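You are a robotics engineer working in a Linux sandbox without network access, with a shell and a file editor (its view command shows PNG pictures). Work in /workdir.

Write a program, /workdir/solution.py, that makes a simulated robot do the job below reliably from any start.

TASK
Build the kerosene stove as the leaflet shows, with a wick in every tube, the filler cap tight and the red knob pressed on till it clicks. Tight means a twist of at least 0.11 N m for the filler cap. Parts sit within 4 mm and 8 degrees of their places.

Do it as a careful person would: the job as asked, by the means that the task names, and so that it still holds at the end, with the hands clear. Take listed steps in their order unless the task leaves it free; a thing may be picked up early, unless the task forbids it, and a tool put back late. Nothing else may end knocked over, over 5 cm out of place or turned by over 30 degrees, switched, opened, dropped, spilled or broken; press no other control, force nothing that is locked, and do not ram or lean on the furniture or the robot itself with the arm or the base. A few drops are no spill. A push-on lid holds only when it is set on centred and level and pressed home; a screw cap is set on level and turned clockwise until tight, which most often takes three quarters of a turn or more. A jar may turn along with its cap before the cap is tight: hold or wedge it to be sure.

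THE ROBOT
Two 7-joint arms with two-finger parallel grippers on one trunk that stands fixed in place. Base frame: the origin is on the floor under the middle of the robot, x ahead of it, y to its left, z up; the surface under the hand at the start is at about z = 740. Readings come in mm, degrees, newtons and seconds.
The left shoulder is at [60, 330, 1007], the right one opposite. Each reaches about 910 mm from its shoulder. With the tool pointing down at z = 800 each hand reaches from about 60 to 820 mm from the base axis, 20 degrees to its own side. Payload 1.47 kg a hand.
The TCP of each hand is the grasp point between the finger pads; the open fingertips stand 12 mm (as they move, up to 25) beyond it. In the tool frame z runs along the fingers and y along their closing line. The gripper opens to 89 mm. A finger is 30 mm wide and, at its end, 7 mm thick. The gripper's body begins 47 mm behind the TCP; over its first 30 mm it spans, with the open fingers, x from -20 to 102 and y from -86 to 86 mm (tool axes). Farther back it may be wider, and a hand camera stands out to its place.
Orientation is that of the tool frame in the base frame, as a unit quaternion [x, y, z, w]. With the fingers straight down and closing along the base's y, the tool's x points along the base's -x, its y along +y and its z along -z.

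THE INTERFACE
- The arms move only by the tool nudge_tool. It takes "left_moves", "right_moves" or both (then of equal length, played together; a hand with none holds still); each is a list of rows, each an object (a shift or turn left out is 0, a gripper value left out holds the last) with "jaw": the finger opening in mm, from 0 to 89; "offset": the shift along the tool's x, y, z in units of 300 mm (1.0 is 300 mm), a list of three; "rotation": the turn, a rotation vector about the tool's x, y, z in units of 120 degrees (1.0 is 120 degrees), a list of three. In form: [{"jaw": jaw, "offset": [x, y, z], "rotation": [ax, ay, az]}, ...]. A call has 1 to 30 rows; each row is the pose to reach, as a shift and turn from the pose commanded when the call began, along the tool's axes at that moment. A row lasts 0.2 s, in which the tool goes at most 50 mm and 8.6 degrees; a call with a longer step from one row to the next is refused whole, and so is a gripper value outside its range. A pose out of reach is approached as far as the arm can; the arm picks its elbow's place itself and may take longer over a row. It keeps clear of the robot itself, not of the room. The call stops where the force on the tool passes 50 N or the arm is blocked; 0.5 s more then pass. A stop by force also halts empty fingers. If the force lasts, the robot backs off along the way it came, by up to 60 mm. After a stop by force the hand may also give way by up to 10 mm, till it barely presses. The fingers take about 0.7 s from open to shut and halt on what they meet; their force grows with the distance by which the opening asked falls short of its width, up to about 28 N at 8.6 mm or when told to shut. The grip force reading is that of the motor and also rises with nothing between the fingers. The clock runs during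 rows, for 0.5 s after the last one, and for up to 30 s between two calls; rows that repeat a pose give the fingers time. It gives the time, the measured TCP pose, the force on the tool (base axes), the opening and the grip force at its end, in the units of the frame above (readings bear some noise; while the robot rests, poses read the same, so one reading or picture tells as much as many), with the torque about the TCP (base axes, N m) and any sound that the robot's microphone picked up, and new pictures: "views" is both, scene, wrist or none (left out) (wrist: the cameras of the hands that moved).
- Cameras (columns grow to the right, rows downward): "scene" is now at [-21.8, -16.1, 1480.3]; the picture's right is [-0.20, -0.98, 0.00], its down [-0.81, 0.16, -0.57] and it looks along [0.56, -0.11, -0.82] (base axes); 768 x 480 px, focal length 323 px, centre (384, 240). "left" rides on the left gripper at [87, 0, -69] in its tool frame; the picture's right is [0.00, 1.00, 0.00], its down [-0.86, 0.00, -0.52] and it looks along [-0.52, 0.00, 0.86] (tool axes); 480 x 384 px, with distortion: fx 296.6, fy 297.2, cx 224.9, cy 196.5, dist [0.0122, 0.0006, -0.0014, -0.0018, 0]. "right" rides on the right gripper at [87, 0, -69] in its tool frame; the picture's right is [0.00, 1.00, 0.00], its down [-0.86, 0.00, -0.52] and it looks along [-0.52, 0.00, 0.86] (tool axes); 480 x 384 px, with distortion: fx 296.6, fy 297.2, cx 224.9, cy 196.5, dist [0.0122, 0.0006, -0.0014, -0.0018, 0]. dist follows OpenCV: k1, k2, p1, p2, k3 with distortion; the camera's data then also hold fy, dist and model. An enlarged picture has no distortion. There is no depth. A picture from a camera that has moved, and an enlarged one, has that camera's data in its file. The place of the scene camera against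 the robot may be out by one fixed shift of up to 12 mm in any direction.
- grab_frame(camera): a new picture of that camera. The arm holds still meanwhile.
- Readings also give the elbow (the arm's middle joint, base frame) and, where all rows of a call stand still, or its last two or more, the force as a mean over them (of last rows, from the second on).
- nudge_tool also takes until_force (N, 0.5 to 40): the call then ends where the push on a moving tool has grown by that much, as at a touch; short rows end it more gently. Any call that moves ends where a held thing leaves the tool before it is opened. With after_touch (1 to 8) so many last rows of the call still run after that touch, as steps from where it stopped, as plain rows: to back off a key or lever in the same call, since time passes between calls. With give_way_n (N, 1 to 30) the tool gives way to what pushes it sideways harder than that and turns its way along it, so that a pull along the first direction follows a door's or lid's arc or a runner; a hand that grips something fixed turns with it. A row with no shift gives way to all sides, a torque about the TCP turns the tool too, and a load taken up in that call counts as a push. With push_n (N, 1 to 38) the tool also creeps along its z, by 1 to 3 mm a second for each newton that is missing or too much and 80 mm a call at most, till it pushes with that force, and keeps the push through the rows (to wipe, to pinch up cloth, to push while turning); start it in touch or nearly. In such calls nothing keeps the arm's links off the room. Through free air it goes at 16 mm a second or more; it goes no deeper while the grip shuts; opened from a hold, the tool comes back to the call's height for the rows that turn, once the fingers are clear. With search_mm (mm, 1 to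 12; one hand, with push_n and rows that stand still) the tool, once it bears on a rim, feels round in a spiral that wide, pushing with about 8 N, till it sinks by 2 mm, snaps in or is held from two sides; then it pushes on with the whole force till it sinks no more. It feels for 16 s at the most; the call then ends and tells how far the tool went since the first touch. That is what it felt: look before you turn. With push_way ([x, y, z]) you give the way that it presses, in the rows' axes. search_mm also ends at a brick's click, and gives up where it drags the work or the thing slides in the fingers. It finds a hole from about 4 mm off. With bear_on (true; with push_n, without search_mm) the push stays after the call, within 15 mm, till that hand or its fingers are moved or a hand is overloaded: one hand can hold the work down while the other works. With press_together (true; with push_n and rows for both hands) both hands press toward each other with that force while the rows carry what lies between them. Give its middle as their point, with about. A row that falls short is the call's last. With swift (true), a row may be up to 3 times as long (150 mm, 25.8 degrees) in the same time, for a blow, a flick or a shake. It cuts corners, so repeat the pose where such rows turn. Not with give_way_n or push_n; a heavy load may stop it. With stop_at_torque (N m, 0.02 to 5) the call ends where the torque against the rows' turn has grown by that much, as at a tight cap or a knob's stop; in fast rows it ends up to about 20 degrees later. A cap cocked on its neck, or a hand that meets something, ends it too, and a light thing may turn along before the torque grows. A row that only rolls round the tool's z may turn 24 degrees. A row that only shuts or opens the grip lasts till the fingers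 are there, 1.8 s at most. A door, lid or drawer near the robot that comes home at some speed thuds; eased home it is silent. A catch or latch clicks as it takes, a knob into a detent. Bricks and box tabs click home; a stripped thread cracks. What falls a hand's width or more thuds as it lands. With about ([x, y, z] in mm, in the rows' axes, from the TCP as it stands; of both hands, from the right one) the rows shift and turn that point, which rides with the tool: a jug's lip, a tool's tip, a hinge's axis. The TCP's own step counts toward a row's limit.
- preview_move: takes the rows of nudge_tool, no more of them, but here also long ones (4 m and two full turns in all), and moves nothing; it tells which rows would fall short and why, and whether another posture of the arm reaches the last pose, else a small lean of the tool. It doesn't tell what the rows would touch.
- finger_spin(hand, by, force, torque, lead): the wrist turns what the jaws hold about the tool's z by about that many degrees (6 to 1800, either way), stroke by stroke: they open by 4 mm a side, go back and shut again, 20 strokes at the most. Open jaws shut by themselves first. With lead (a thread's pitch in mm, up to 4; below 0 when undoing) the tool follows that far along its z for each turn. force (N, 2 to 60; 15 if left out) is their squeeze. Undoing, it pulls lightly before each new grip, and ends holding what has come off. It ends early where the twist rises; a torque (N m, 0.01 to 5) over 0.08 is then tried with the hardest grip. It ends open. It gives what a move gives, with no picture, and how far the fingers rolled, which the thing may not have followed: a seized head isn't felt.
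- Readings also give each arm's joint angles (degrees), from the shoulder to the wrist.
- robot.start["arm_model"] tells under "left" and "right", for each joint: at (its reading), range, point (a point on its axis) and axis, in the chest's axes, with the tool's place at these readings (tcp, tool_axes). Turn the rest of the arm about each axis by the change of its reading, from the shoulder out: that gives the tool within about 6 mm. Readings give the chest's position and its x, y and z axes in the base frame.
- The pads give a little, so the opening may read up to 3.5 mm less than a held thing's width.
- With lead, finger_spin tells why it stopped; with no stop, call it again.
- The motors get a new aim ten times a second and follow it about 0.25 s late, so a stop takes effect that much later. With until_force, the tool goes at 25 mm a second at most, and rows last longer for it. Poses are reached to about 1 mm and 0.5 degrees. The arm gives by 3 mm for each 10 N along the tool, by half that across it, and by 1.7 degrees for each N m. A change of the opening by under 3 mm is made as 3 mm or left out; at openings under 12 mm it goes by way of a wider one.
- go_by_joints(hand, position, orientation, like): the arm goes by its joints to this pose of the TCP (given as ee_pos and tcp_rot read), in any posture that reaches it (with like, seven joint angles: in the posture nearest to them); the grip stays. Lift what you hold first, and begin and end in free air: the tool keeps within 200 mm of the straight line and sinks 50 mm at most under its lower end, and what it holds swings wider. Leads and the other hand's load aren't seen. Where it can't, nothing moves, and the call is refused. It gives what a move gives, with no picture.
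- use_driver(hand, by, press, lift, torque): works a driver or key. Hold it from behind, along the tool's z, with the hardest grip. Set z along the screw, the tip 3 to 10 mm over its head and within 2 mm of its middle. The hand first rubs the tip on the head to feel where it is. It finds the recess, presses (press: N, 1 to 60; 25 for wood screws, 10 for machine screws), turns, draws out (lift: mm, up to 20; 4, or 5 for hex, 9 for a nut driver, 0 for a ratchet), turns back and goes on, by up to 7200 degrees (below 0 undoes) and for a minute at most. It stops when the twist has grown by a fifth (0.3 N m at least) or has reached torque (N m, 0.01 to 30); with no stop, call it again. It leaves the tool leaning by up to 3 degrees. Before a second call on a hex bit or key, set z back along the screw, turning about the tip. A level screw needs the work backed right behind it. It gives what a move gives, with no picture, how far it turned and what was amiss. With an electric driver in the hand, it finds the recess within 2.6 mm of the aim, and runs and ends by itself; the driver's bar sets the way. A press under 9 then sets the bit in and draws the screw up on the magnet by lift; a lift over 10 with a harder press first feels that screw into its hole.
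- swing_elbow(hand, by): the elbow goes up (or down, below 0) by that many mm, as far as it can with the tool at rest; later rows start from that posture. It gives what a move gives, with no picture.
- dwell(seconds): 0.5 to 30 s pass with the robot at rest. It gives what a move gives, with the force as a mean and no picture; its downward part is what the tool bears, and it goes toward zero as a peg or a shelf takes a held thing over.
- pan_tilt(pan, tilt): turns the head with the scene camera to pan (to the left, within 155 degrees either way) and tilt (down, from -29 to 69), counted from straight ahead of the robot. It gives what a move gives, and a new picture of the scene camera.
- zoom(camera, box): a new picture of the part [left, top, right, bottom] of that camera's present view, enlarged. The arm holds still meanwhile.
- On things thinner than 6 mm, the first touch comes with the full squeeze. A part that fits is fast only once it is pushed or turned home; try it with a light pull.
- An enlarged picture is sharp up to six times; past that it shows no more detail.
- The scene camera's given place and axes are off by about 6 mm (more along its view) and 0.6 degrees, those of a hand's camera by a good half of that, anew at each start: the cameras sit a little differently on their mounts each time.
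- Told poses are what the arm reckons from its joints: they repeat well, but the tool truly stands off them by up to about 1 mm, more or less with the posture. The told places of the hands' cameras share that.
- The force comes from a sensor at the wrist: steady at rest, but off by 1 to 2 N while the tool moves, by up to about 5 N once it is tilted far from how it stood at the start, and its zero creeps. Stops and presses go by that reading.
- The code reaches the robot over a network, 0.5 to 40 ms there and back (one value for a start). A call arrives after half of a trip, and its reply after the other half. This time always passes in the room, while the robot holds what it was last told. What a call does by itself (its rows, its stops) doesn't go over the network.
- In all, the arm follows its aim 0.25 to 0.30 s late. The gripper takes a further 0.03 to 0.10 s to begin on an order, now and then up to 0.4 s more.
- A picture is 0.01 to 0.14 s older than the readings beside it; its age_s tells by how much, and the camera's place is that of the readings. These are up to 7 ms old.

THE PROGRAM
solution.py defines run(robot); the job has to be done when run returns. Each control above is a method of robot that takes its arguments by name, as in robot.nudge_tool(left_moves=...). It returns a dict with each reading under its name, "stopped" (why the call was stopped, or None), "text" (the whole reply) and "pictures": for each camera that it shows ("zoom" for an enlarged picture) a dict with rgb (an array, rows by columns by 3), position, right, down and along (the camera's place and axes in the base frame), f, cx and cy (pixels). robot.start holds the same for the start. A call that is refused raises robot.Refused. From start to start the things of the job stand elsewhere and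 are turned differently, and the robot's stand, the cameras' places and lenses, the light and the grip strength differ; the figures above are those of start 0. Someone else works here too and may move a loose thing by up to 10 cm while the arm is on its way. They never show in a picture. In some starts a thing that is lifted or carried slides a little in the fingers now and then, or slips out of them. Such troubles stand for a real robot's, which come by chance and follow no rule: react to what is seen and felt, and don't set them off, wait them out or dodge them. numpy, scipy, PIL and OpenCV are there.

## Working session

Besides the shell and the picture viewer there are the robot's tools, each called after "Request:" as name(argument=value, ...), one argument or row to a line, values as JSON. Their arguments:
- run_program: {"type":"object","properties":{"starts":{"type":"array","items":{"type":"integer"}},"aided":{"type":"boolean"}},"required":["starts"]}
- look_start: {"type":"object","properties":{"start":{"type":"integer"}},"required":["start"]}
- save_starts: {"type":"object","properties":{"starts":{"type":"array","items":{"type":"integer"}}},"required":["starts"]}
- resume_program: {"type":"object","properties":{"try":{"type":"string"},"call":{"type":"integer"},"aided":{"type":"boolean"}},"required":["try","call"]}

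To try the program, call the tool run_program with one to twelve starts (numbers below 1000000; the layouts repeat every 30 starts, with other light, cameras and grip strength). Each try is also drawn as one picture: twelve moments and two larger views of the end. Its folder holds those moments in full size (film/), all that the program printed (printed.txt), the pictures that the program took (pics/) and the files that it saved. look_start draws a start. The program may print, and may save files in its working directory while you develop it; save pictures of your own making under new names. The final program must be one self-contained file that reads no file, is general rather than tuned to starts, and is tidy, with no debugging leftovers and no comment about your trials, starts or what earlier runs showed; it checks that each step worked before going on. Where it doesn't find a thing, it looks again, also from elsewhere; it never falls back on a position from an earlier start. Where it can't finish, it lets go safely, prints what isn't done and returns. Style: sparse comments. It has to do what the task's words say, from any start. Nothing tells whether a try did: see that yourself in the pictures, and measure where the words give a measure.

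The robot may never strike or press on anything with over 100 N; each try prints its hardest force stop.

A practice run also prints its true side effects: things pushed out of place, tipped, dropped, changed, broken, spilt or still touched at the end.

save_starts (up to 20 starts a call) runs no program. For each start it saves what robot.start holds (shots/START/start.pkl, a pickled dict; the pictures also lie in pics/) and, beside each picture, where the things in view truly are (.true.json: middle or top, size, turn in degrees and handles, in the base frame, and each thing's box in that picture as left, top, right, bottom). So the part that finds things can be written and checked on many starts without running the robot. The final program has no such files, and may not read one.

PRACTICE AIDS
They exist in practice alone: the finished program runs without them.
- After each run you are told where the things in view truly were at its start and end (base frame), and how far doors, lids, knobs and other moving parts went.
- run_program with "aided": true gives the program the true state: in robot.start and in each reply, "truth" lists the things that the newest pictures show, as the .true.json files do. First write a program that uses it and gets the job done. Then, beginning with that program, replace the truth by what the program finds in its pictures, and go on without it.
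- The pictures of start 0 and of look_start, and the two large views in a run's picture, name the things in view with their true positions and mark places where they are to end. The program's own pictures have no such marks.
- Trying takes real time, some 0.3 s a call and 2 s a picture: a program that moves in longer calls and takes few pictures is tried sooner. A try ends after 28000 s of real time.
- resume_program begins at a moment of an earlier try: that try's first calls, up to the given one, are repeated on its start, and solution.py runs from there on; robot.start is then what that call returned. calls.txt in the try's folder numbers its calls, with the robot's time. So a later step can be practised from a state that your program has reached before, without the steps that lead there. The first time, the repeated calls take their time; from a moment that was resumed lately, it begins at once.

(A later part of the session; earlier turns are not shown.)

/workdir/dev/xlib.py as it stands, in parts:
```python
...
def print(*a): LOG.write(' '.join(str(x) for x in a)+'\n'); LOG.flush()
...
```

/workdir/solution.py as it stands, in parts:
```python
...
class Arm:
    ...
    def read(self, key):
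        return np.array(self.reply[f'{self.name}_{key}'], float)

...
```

Request:
resume_program(
  try="059_start315",
  call=584,
  aided=true,
)

```text
start 315: the program ran to its end; ended at 957 s after 11 calls; force stops 0; side effects: none; picture: runs/060_start315/film.png
truly, at the start (base frame, mm): stove tank middle [402.0, 70.0, 790.0], turned -87.0 degrees; wick middle [245.0, 375.0, 776.0], turned -90.0 degrees; wick middle [245.0, 335.0, 776.0], turned -90.0 degrees; wick middle [245.0, 295.0, 776.0], turned -90.0 degrees; wick middle [287.0, 415.0, 776.0], turned -90.0 degrees; wick middle [287.0, 375.0, 776.0], turned -90.0 degrees; wick middle [287.0, 335.0, 776.0], turned -90.0 degrees; wick middle [287.0, 295.0, 776.0], turned -90.0 degrees; inner sleeve middle [562.0, -150.0, 790.0], turned 148.0 degrees; outer sleeve middle [308.0, -277.0, 799.0], turned 162.0 degrees; heat shield middle [506.0, -365.0, 804.0], turned -173.0 degrees; flame spreader middle [413.0, -140.0, 762.0], turned -90.0 degrees; stove leg middle [250.0, -130.0, 818.0], turned -90.0 degrees; stove leg middle [295.0, -130.0, 818.0], turned -90.0 degrees; stove leg middle [340.0, -130.0, 818.0], turned -90.0 degrees; pot ring middle [438.0, 364.0, 762.0], turned 101.0 degrees
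truly, at the end (base frame, mm): stove tank middle [402.0, 69.0, 790.0], turned -87.0 degrees; wick middle [391.0, 27.0, 838.0], turned -137.0 degrees; wick middle [418.0, 28.0, 838.0], turned 173.0 degrees; wick middle [387.0, 110.0, 838.0], turned -147.0 degrees; wick middle [413.0, 111.0, 838.0], turned -132.0 degrees; inner sleeve middle [402.0, 69.0, 853.0], turned -177.0 degrees; outer sleeve middle [402.0, 69.0, 853.0], turned -154.0 degrees; heat shield middle [401.0, 68.0, 852.0], turned -120.0 degrees; flame spreader middle [403.0, 69.0, 901.0], turned -67.0 degrees; stove leg middle [358.0, -15.0, 864.0], turned -77.0 degrees; stove leg middle [497.0, 75.0, 864.0], turned -77.0 degrees; pot ring middle [438.0, 364.0, 762.0], turned 101.0 degrees; filler cap middle [453.0, -10.0, 810.0], turned -25.0 degrees; wick knob middle [308.0, 64.0, 817.0], turned -58.0 degrees; burner board middle [385.0, -235.0, 759.0], turned -90.0 degrees; wick board middle [385.0, 355.0, 753.0], turned -90.0 degrees
time: 948.5
left_ee_pos: [329.0, 369.5, 1149.2]
left_tcp_rot: [0.707, 0.708, -0.001, 0.0]
left_ft_force: [0.5, 0.1, 0.2]
left_ft_torque: [-0.02, 0.08, 0.02]
left_width: 20.6
left_gripper_force: 0.2
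left_joint angles: [-23.3, -37.3, 8.7, 118.8, 5.4, 98.2, 74.6]
left_elbow: [-62.0, 269.2, 1271.0]
right_ee_pos: [292.0, -13.1, 1059.4]
right_tcp_rot: [0.52, 0.854, -0.001, 0.0]
right_ft_force: [-0.2, -0.3, 0.5]
right_ft_torque: [0.07, -0.03, -0.02]
right_width: 0.0
right_gripper_force: 22.0
right_joint angles: [53.1, -16.7, 0.6, 118.9, 0.2, 78.0, -63.6]
right_elbow: [39.0, -357.1, 1302.9]
right joints allow a turn about the tool's z of: [250.0, -120.0]
chest position: [-0.1, -0.1, 1006.9]
chest axes: [[1.0, -0.0001, 0.0], [0.0001, 1.0, 0.0], [0.0, 0.0, 1.0]]
head pan, tilt: [2.0, 59.1]
heard: thud
stopped in row 15 (right hand): the held thing left the tool; the commanded pose is now the measured one
[('stove leg', [291.0, -13.0, 783.0]), ('stove leg', [358.0, -15.0, 864.0])]
[('stove leg', [289.0, -13.0, 784.0]), ('stove leg', [358.0, -15.0, 864.0])]
[('stove leg', [288.0, -13.0, 784.0]), ('stove leg', [358.0, -15.0, 864.0])]
949.3 ["left joints allow a turn about the tool's z of: [350.0, -150.0]"]
[('stove leg', [180.0, 3.0, 747.0]), ('stove leg', [358.0, -15.0, 864.0])]
950.1 ["left joints allow a turn about the tool's z of: [350.0, -150.0]", 'heard: thud']
[('stove leg', [358.0, -15.0, 864.0])]
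950.8 ["left joints allow a turn about the tool's z of: [350.0, -150.0]"]
[('stove leg', [358.0, -15.0, 864.0])]
951.6 ["left joints allow a turn about the tool's z of: [350.0, -150.0]"]
[('stove leg', [358.0, -15.0, 864.0])]
952.4 ["left joints allow a turn about the tool's z of: [350.0, -150.0]"]
[('stove leg', [358.0, -15.0, 864.0])]
[('stove leg', [358.0, -15.0, 864.0]), ('stove leg', [497.0, 75.0, 864.0])]
[('stove leg', [358.0, -15.0, 864.0])]
[('stove leg', [358.0, -15.0, 864.0]), ('stove leg', [497.0, 75.0, 864.0])]
```

```bash
cd /workdir && cp dev/final_057.py solution.py && ls -d runs/06* && ls runs/060*/pics
```

```text
runs/060_start315
635_scene.json
635_scene.png
636_scene.json
636_scene.png
637_scene.json
637_scene.png
638_scene.json
638_scene.png
639_scene.json
639_scene.png
640_scene.json
640_scene.png
641_scene.json
641_scene.png
642_scene.json
642_scene.png
643_scene.json
643_scene.png
644_scene.json
644_scene.png
645_scene.json
645_scene.png
```

```bash
cd /workdir && cmp solution.py runs/059_start308/solution.py && echo "same as tried" && python3 - <<'E'
import cv2,numpy as np,glob
def sheet(ims,n,name):
    ims+=[np.zeros_like(ims[0])]*(-len(ims)%n)
    cv2.imwrite(name,np.vstack([np.hstack(ims[i:i+n]) for i in range(0,len(ims),n)]),[cv2.IMWRITE_JPEG_QUALITY,88])
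ims=[]
for d in sorted(glob.glob('runs/058_*')+glob.glob('runs/059_*')):
    im=cv2.imread(sorted(glob.glob(d+'/film/11_*'))[0]); im=cv2.resize(im,(480,300),interpolation=cv2.INTER_AREA)
    im=((im/255)**0.8*255).astype(np.uint8)
    cv2.putText(im,d[-3:],(4,290),0,0.7,(0,255,255),2); ims.append(im)
sheet(ims,4,'view/a.jpg')
ims=[]
for d in sorted(glob.glob('runs/059_*')):
    import json
    fs=sorted(glob.glob(d+'/pics/*_zoom.png'),key=lambda s:int(s.split('/')[-1].split('_')[0]))
    print(d,len(fs))
E
```

```text
same as tried
runs/059_start308 187
runs/059_start310 167
runs/059_start311 163
runs/059_start312 167
runs/059_start313 165
runs/059_start314 165
runs/059_start315 365
runs/059_start316 165
runs/059_start317 167
runs/059_start369 193
```

View /workdir/view/a.jpg

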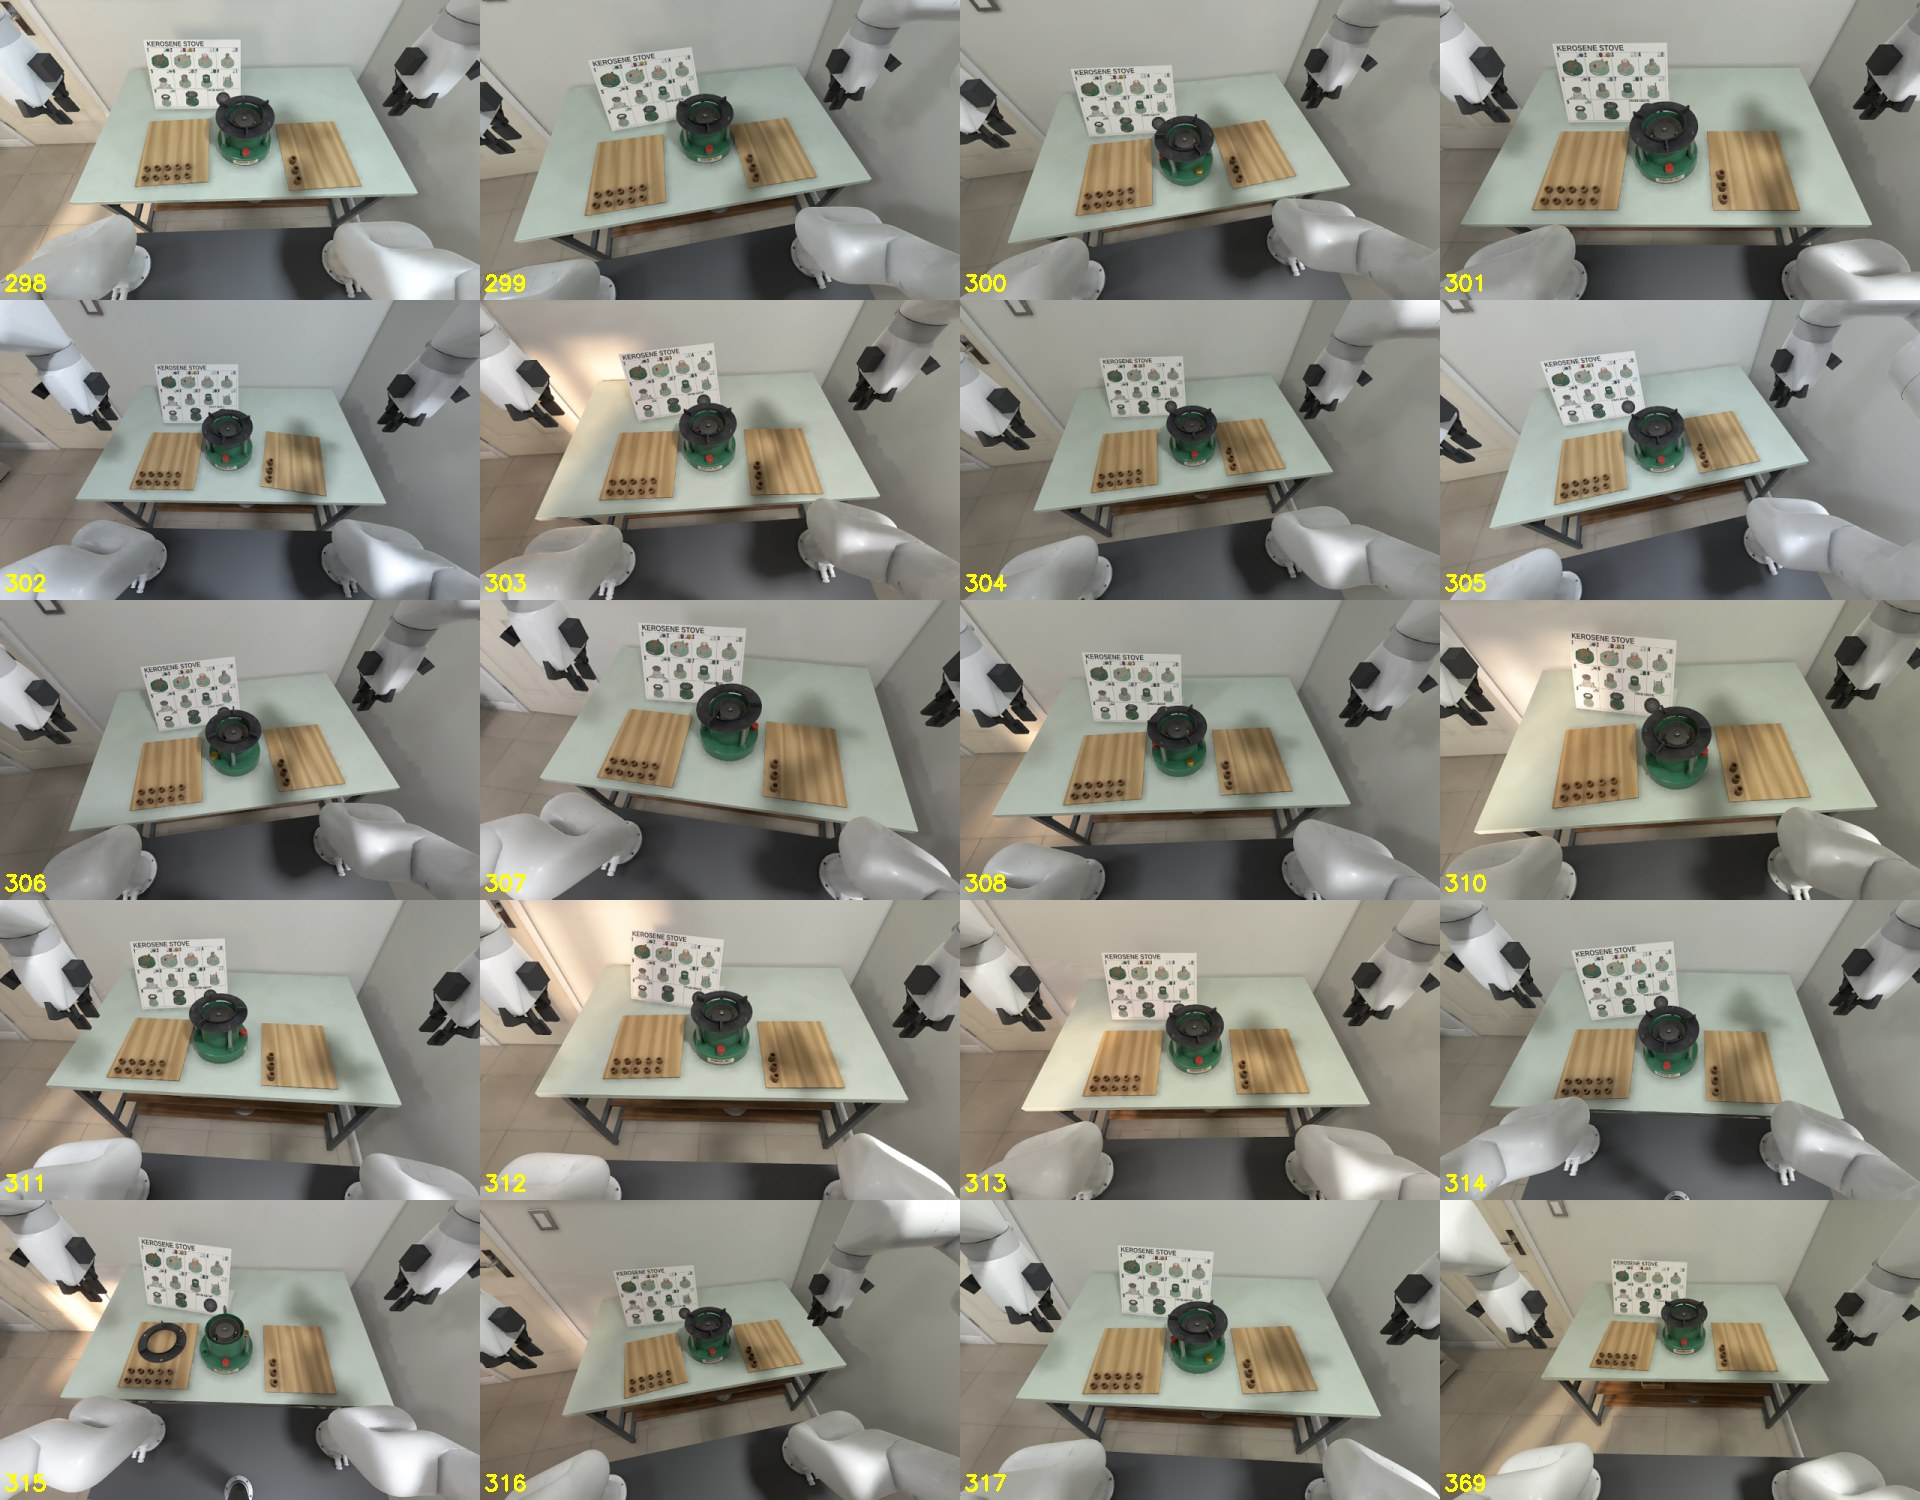

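```bash
cd /workdir && python3 - <<'E'
import cv2,numpy as np,glob
ims=[]
for s in ('310','314'):
    fs=sorted(glob.glob(f'runs/059_start{s}/pics/*_zoom.png'),key=lambda s:int(s.split('/')[-1].split('_')[0]))
    for f in fs[-60:-50]:
        im=cv2.imread(f); k=400/max(im.shape[:2]); im=cv2.resize(im,None,fx=k,fy=k,interpolation=cv2.INTER_AREA)
        c=np.zeros((320,400,3),np.uint8); c[:min(320,im.shape[0]),:im.shape[1]]=((im[:320]/255)**0.75*255).astype(np.uint8)
        cv2.putText(c,s+':'+f.split('/')[-1][:3],(4,18),0,0.6,(0,255,255),2); ims.append(c)
cv2.imwrite('view/a.jpg',np.vstack([np.hstack(ims[i:i+5]) for i in range(0,len(ims),5)]),[cv2.IMWRITE_JPEG_QUALITY,88])
E
cmp solution.py dev/final_057.py && python3 -c "import ast;ast.parse(open('solution.py').read());print('ok')"; grep -c -E "#DEV|open\(" solution.py; cat runs/05[789]_*/printed.txt | sort | uniq -c
```

```text
ok
0
      1 Not done: 1 x leg, 1 x pot ring.
      1 Stopping: the leg is nowhere to be seen.
     29 The stove is built.
      1 Trying again: no leg is to be seen.
      1 Trying again: stopped in row 5 (right hand): the held thing left the tool; the commanded pose is now the measured one.
      2 Trying again: the filler cap is not where it was.
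      1 Trying again: the fingers missed the heat shield.
      1 Trying again: the inner sleeve is not where it was.
      2 Trying again: the inner sleeve slipped out of the fingers.
      1 Trying again: the leg slipped out of the fingers.
      2 Trying again: the pot ring is not where it was.
      1 Trying again: the pot ring slipped out of the fingers.
      2 Trying again: the red knob slipped out of the fingers.
      1 Trying again: the tank is not where it was.
      1 Trying again: the wick does not go onto its seat.
      2 Trying again: the wick slipped out of the fingers.
```

View /workdir/view/a.jpg

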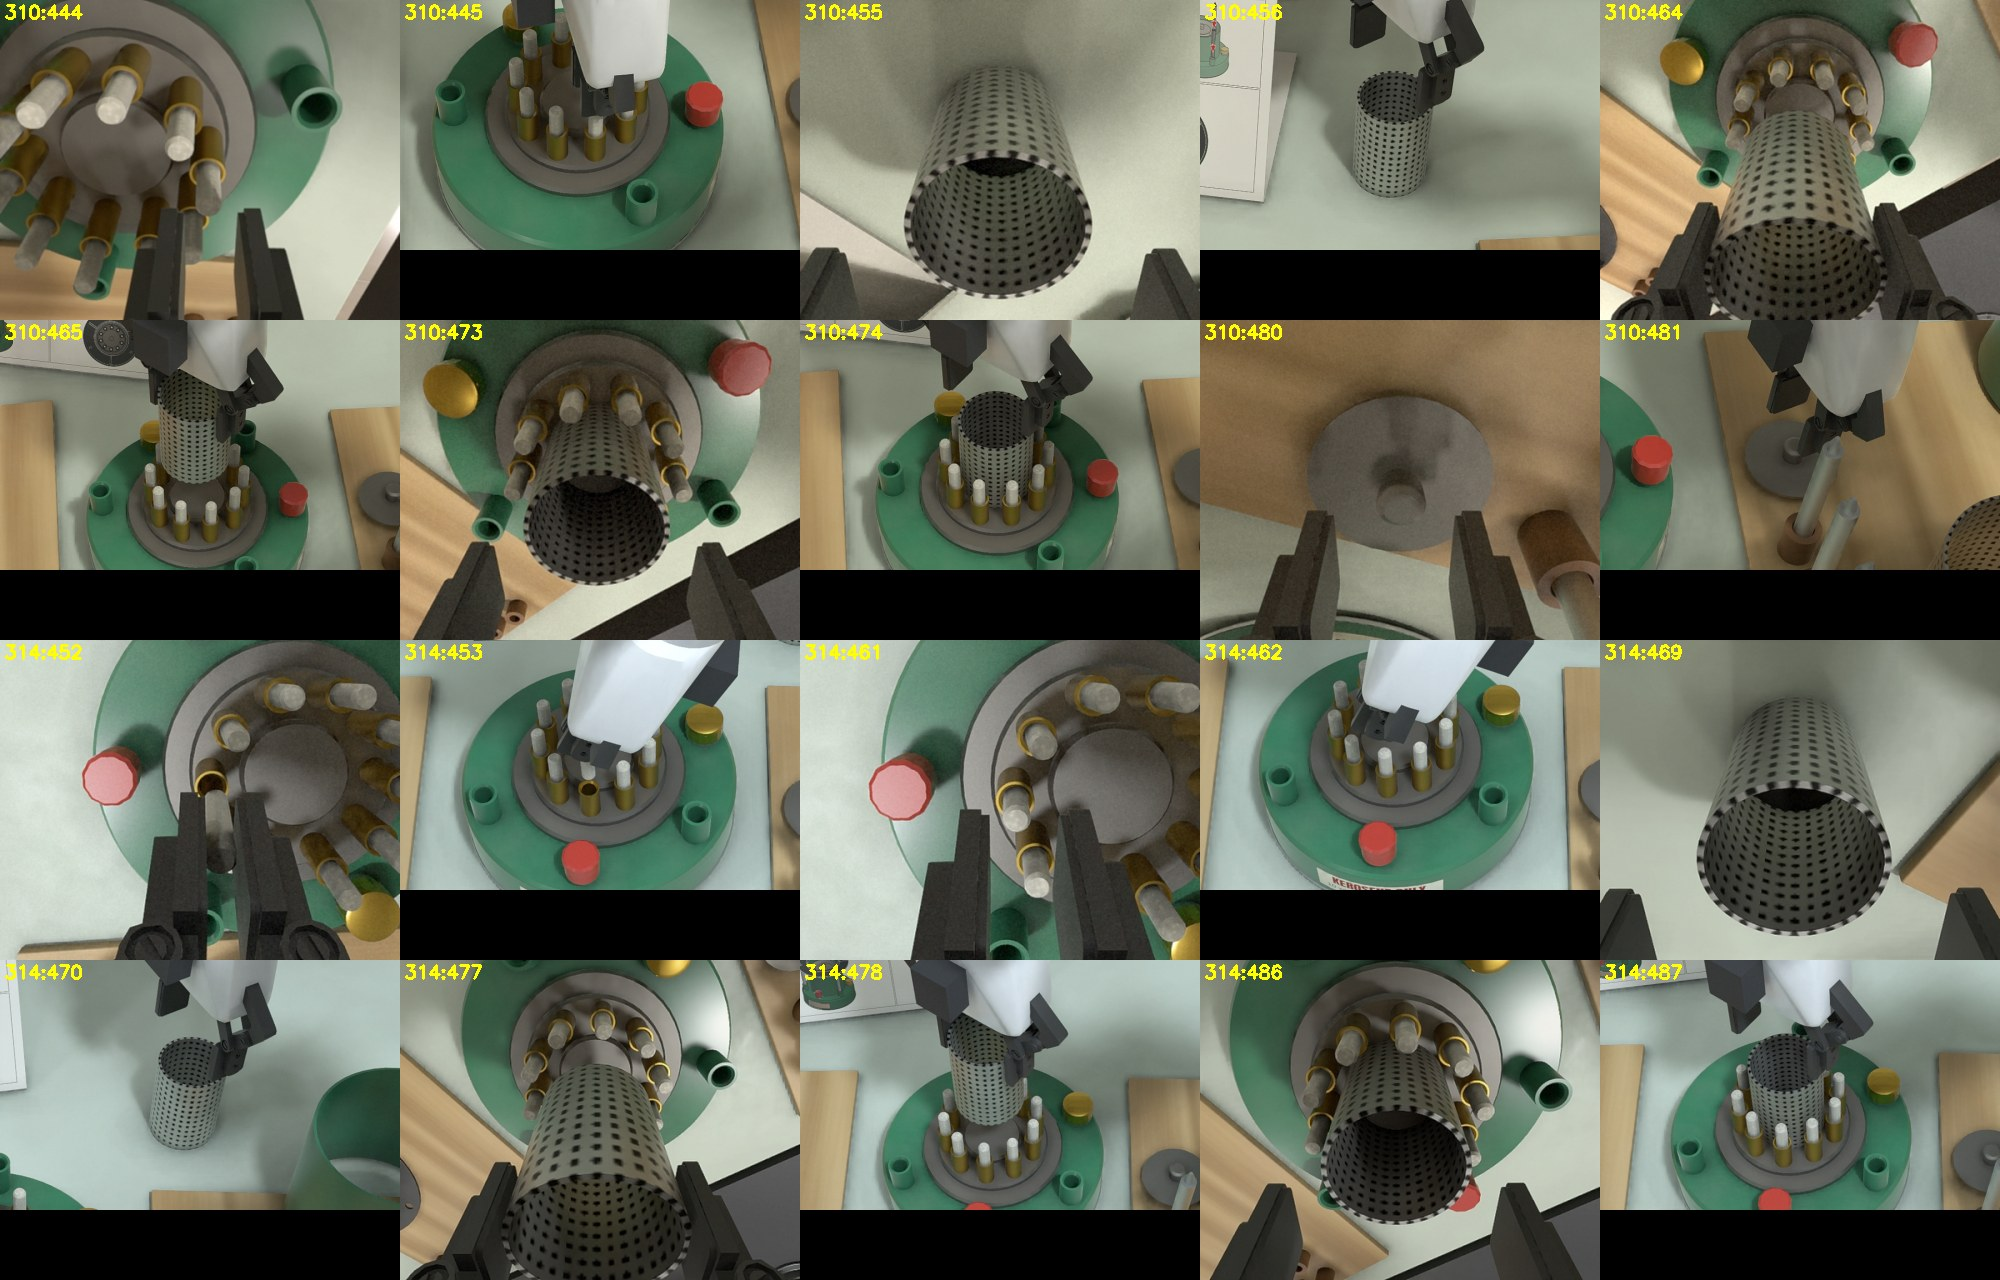

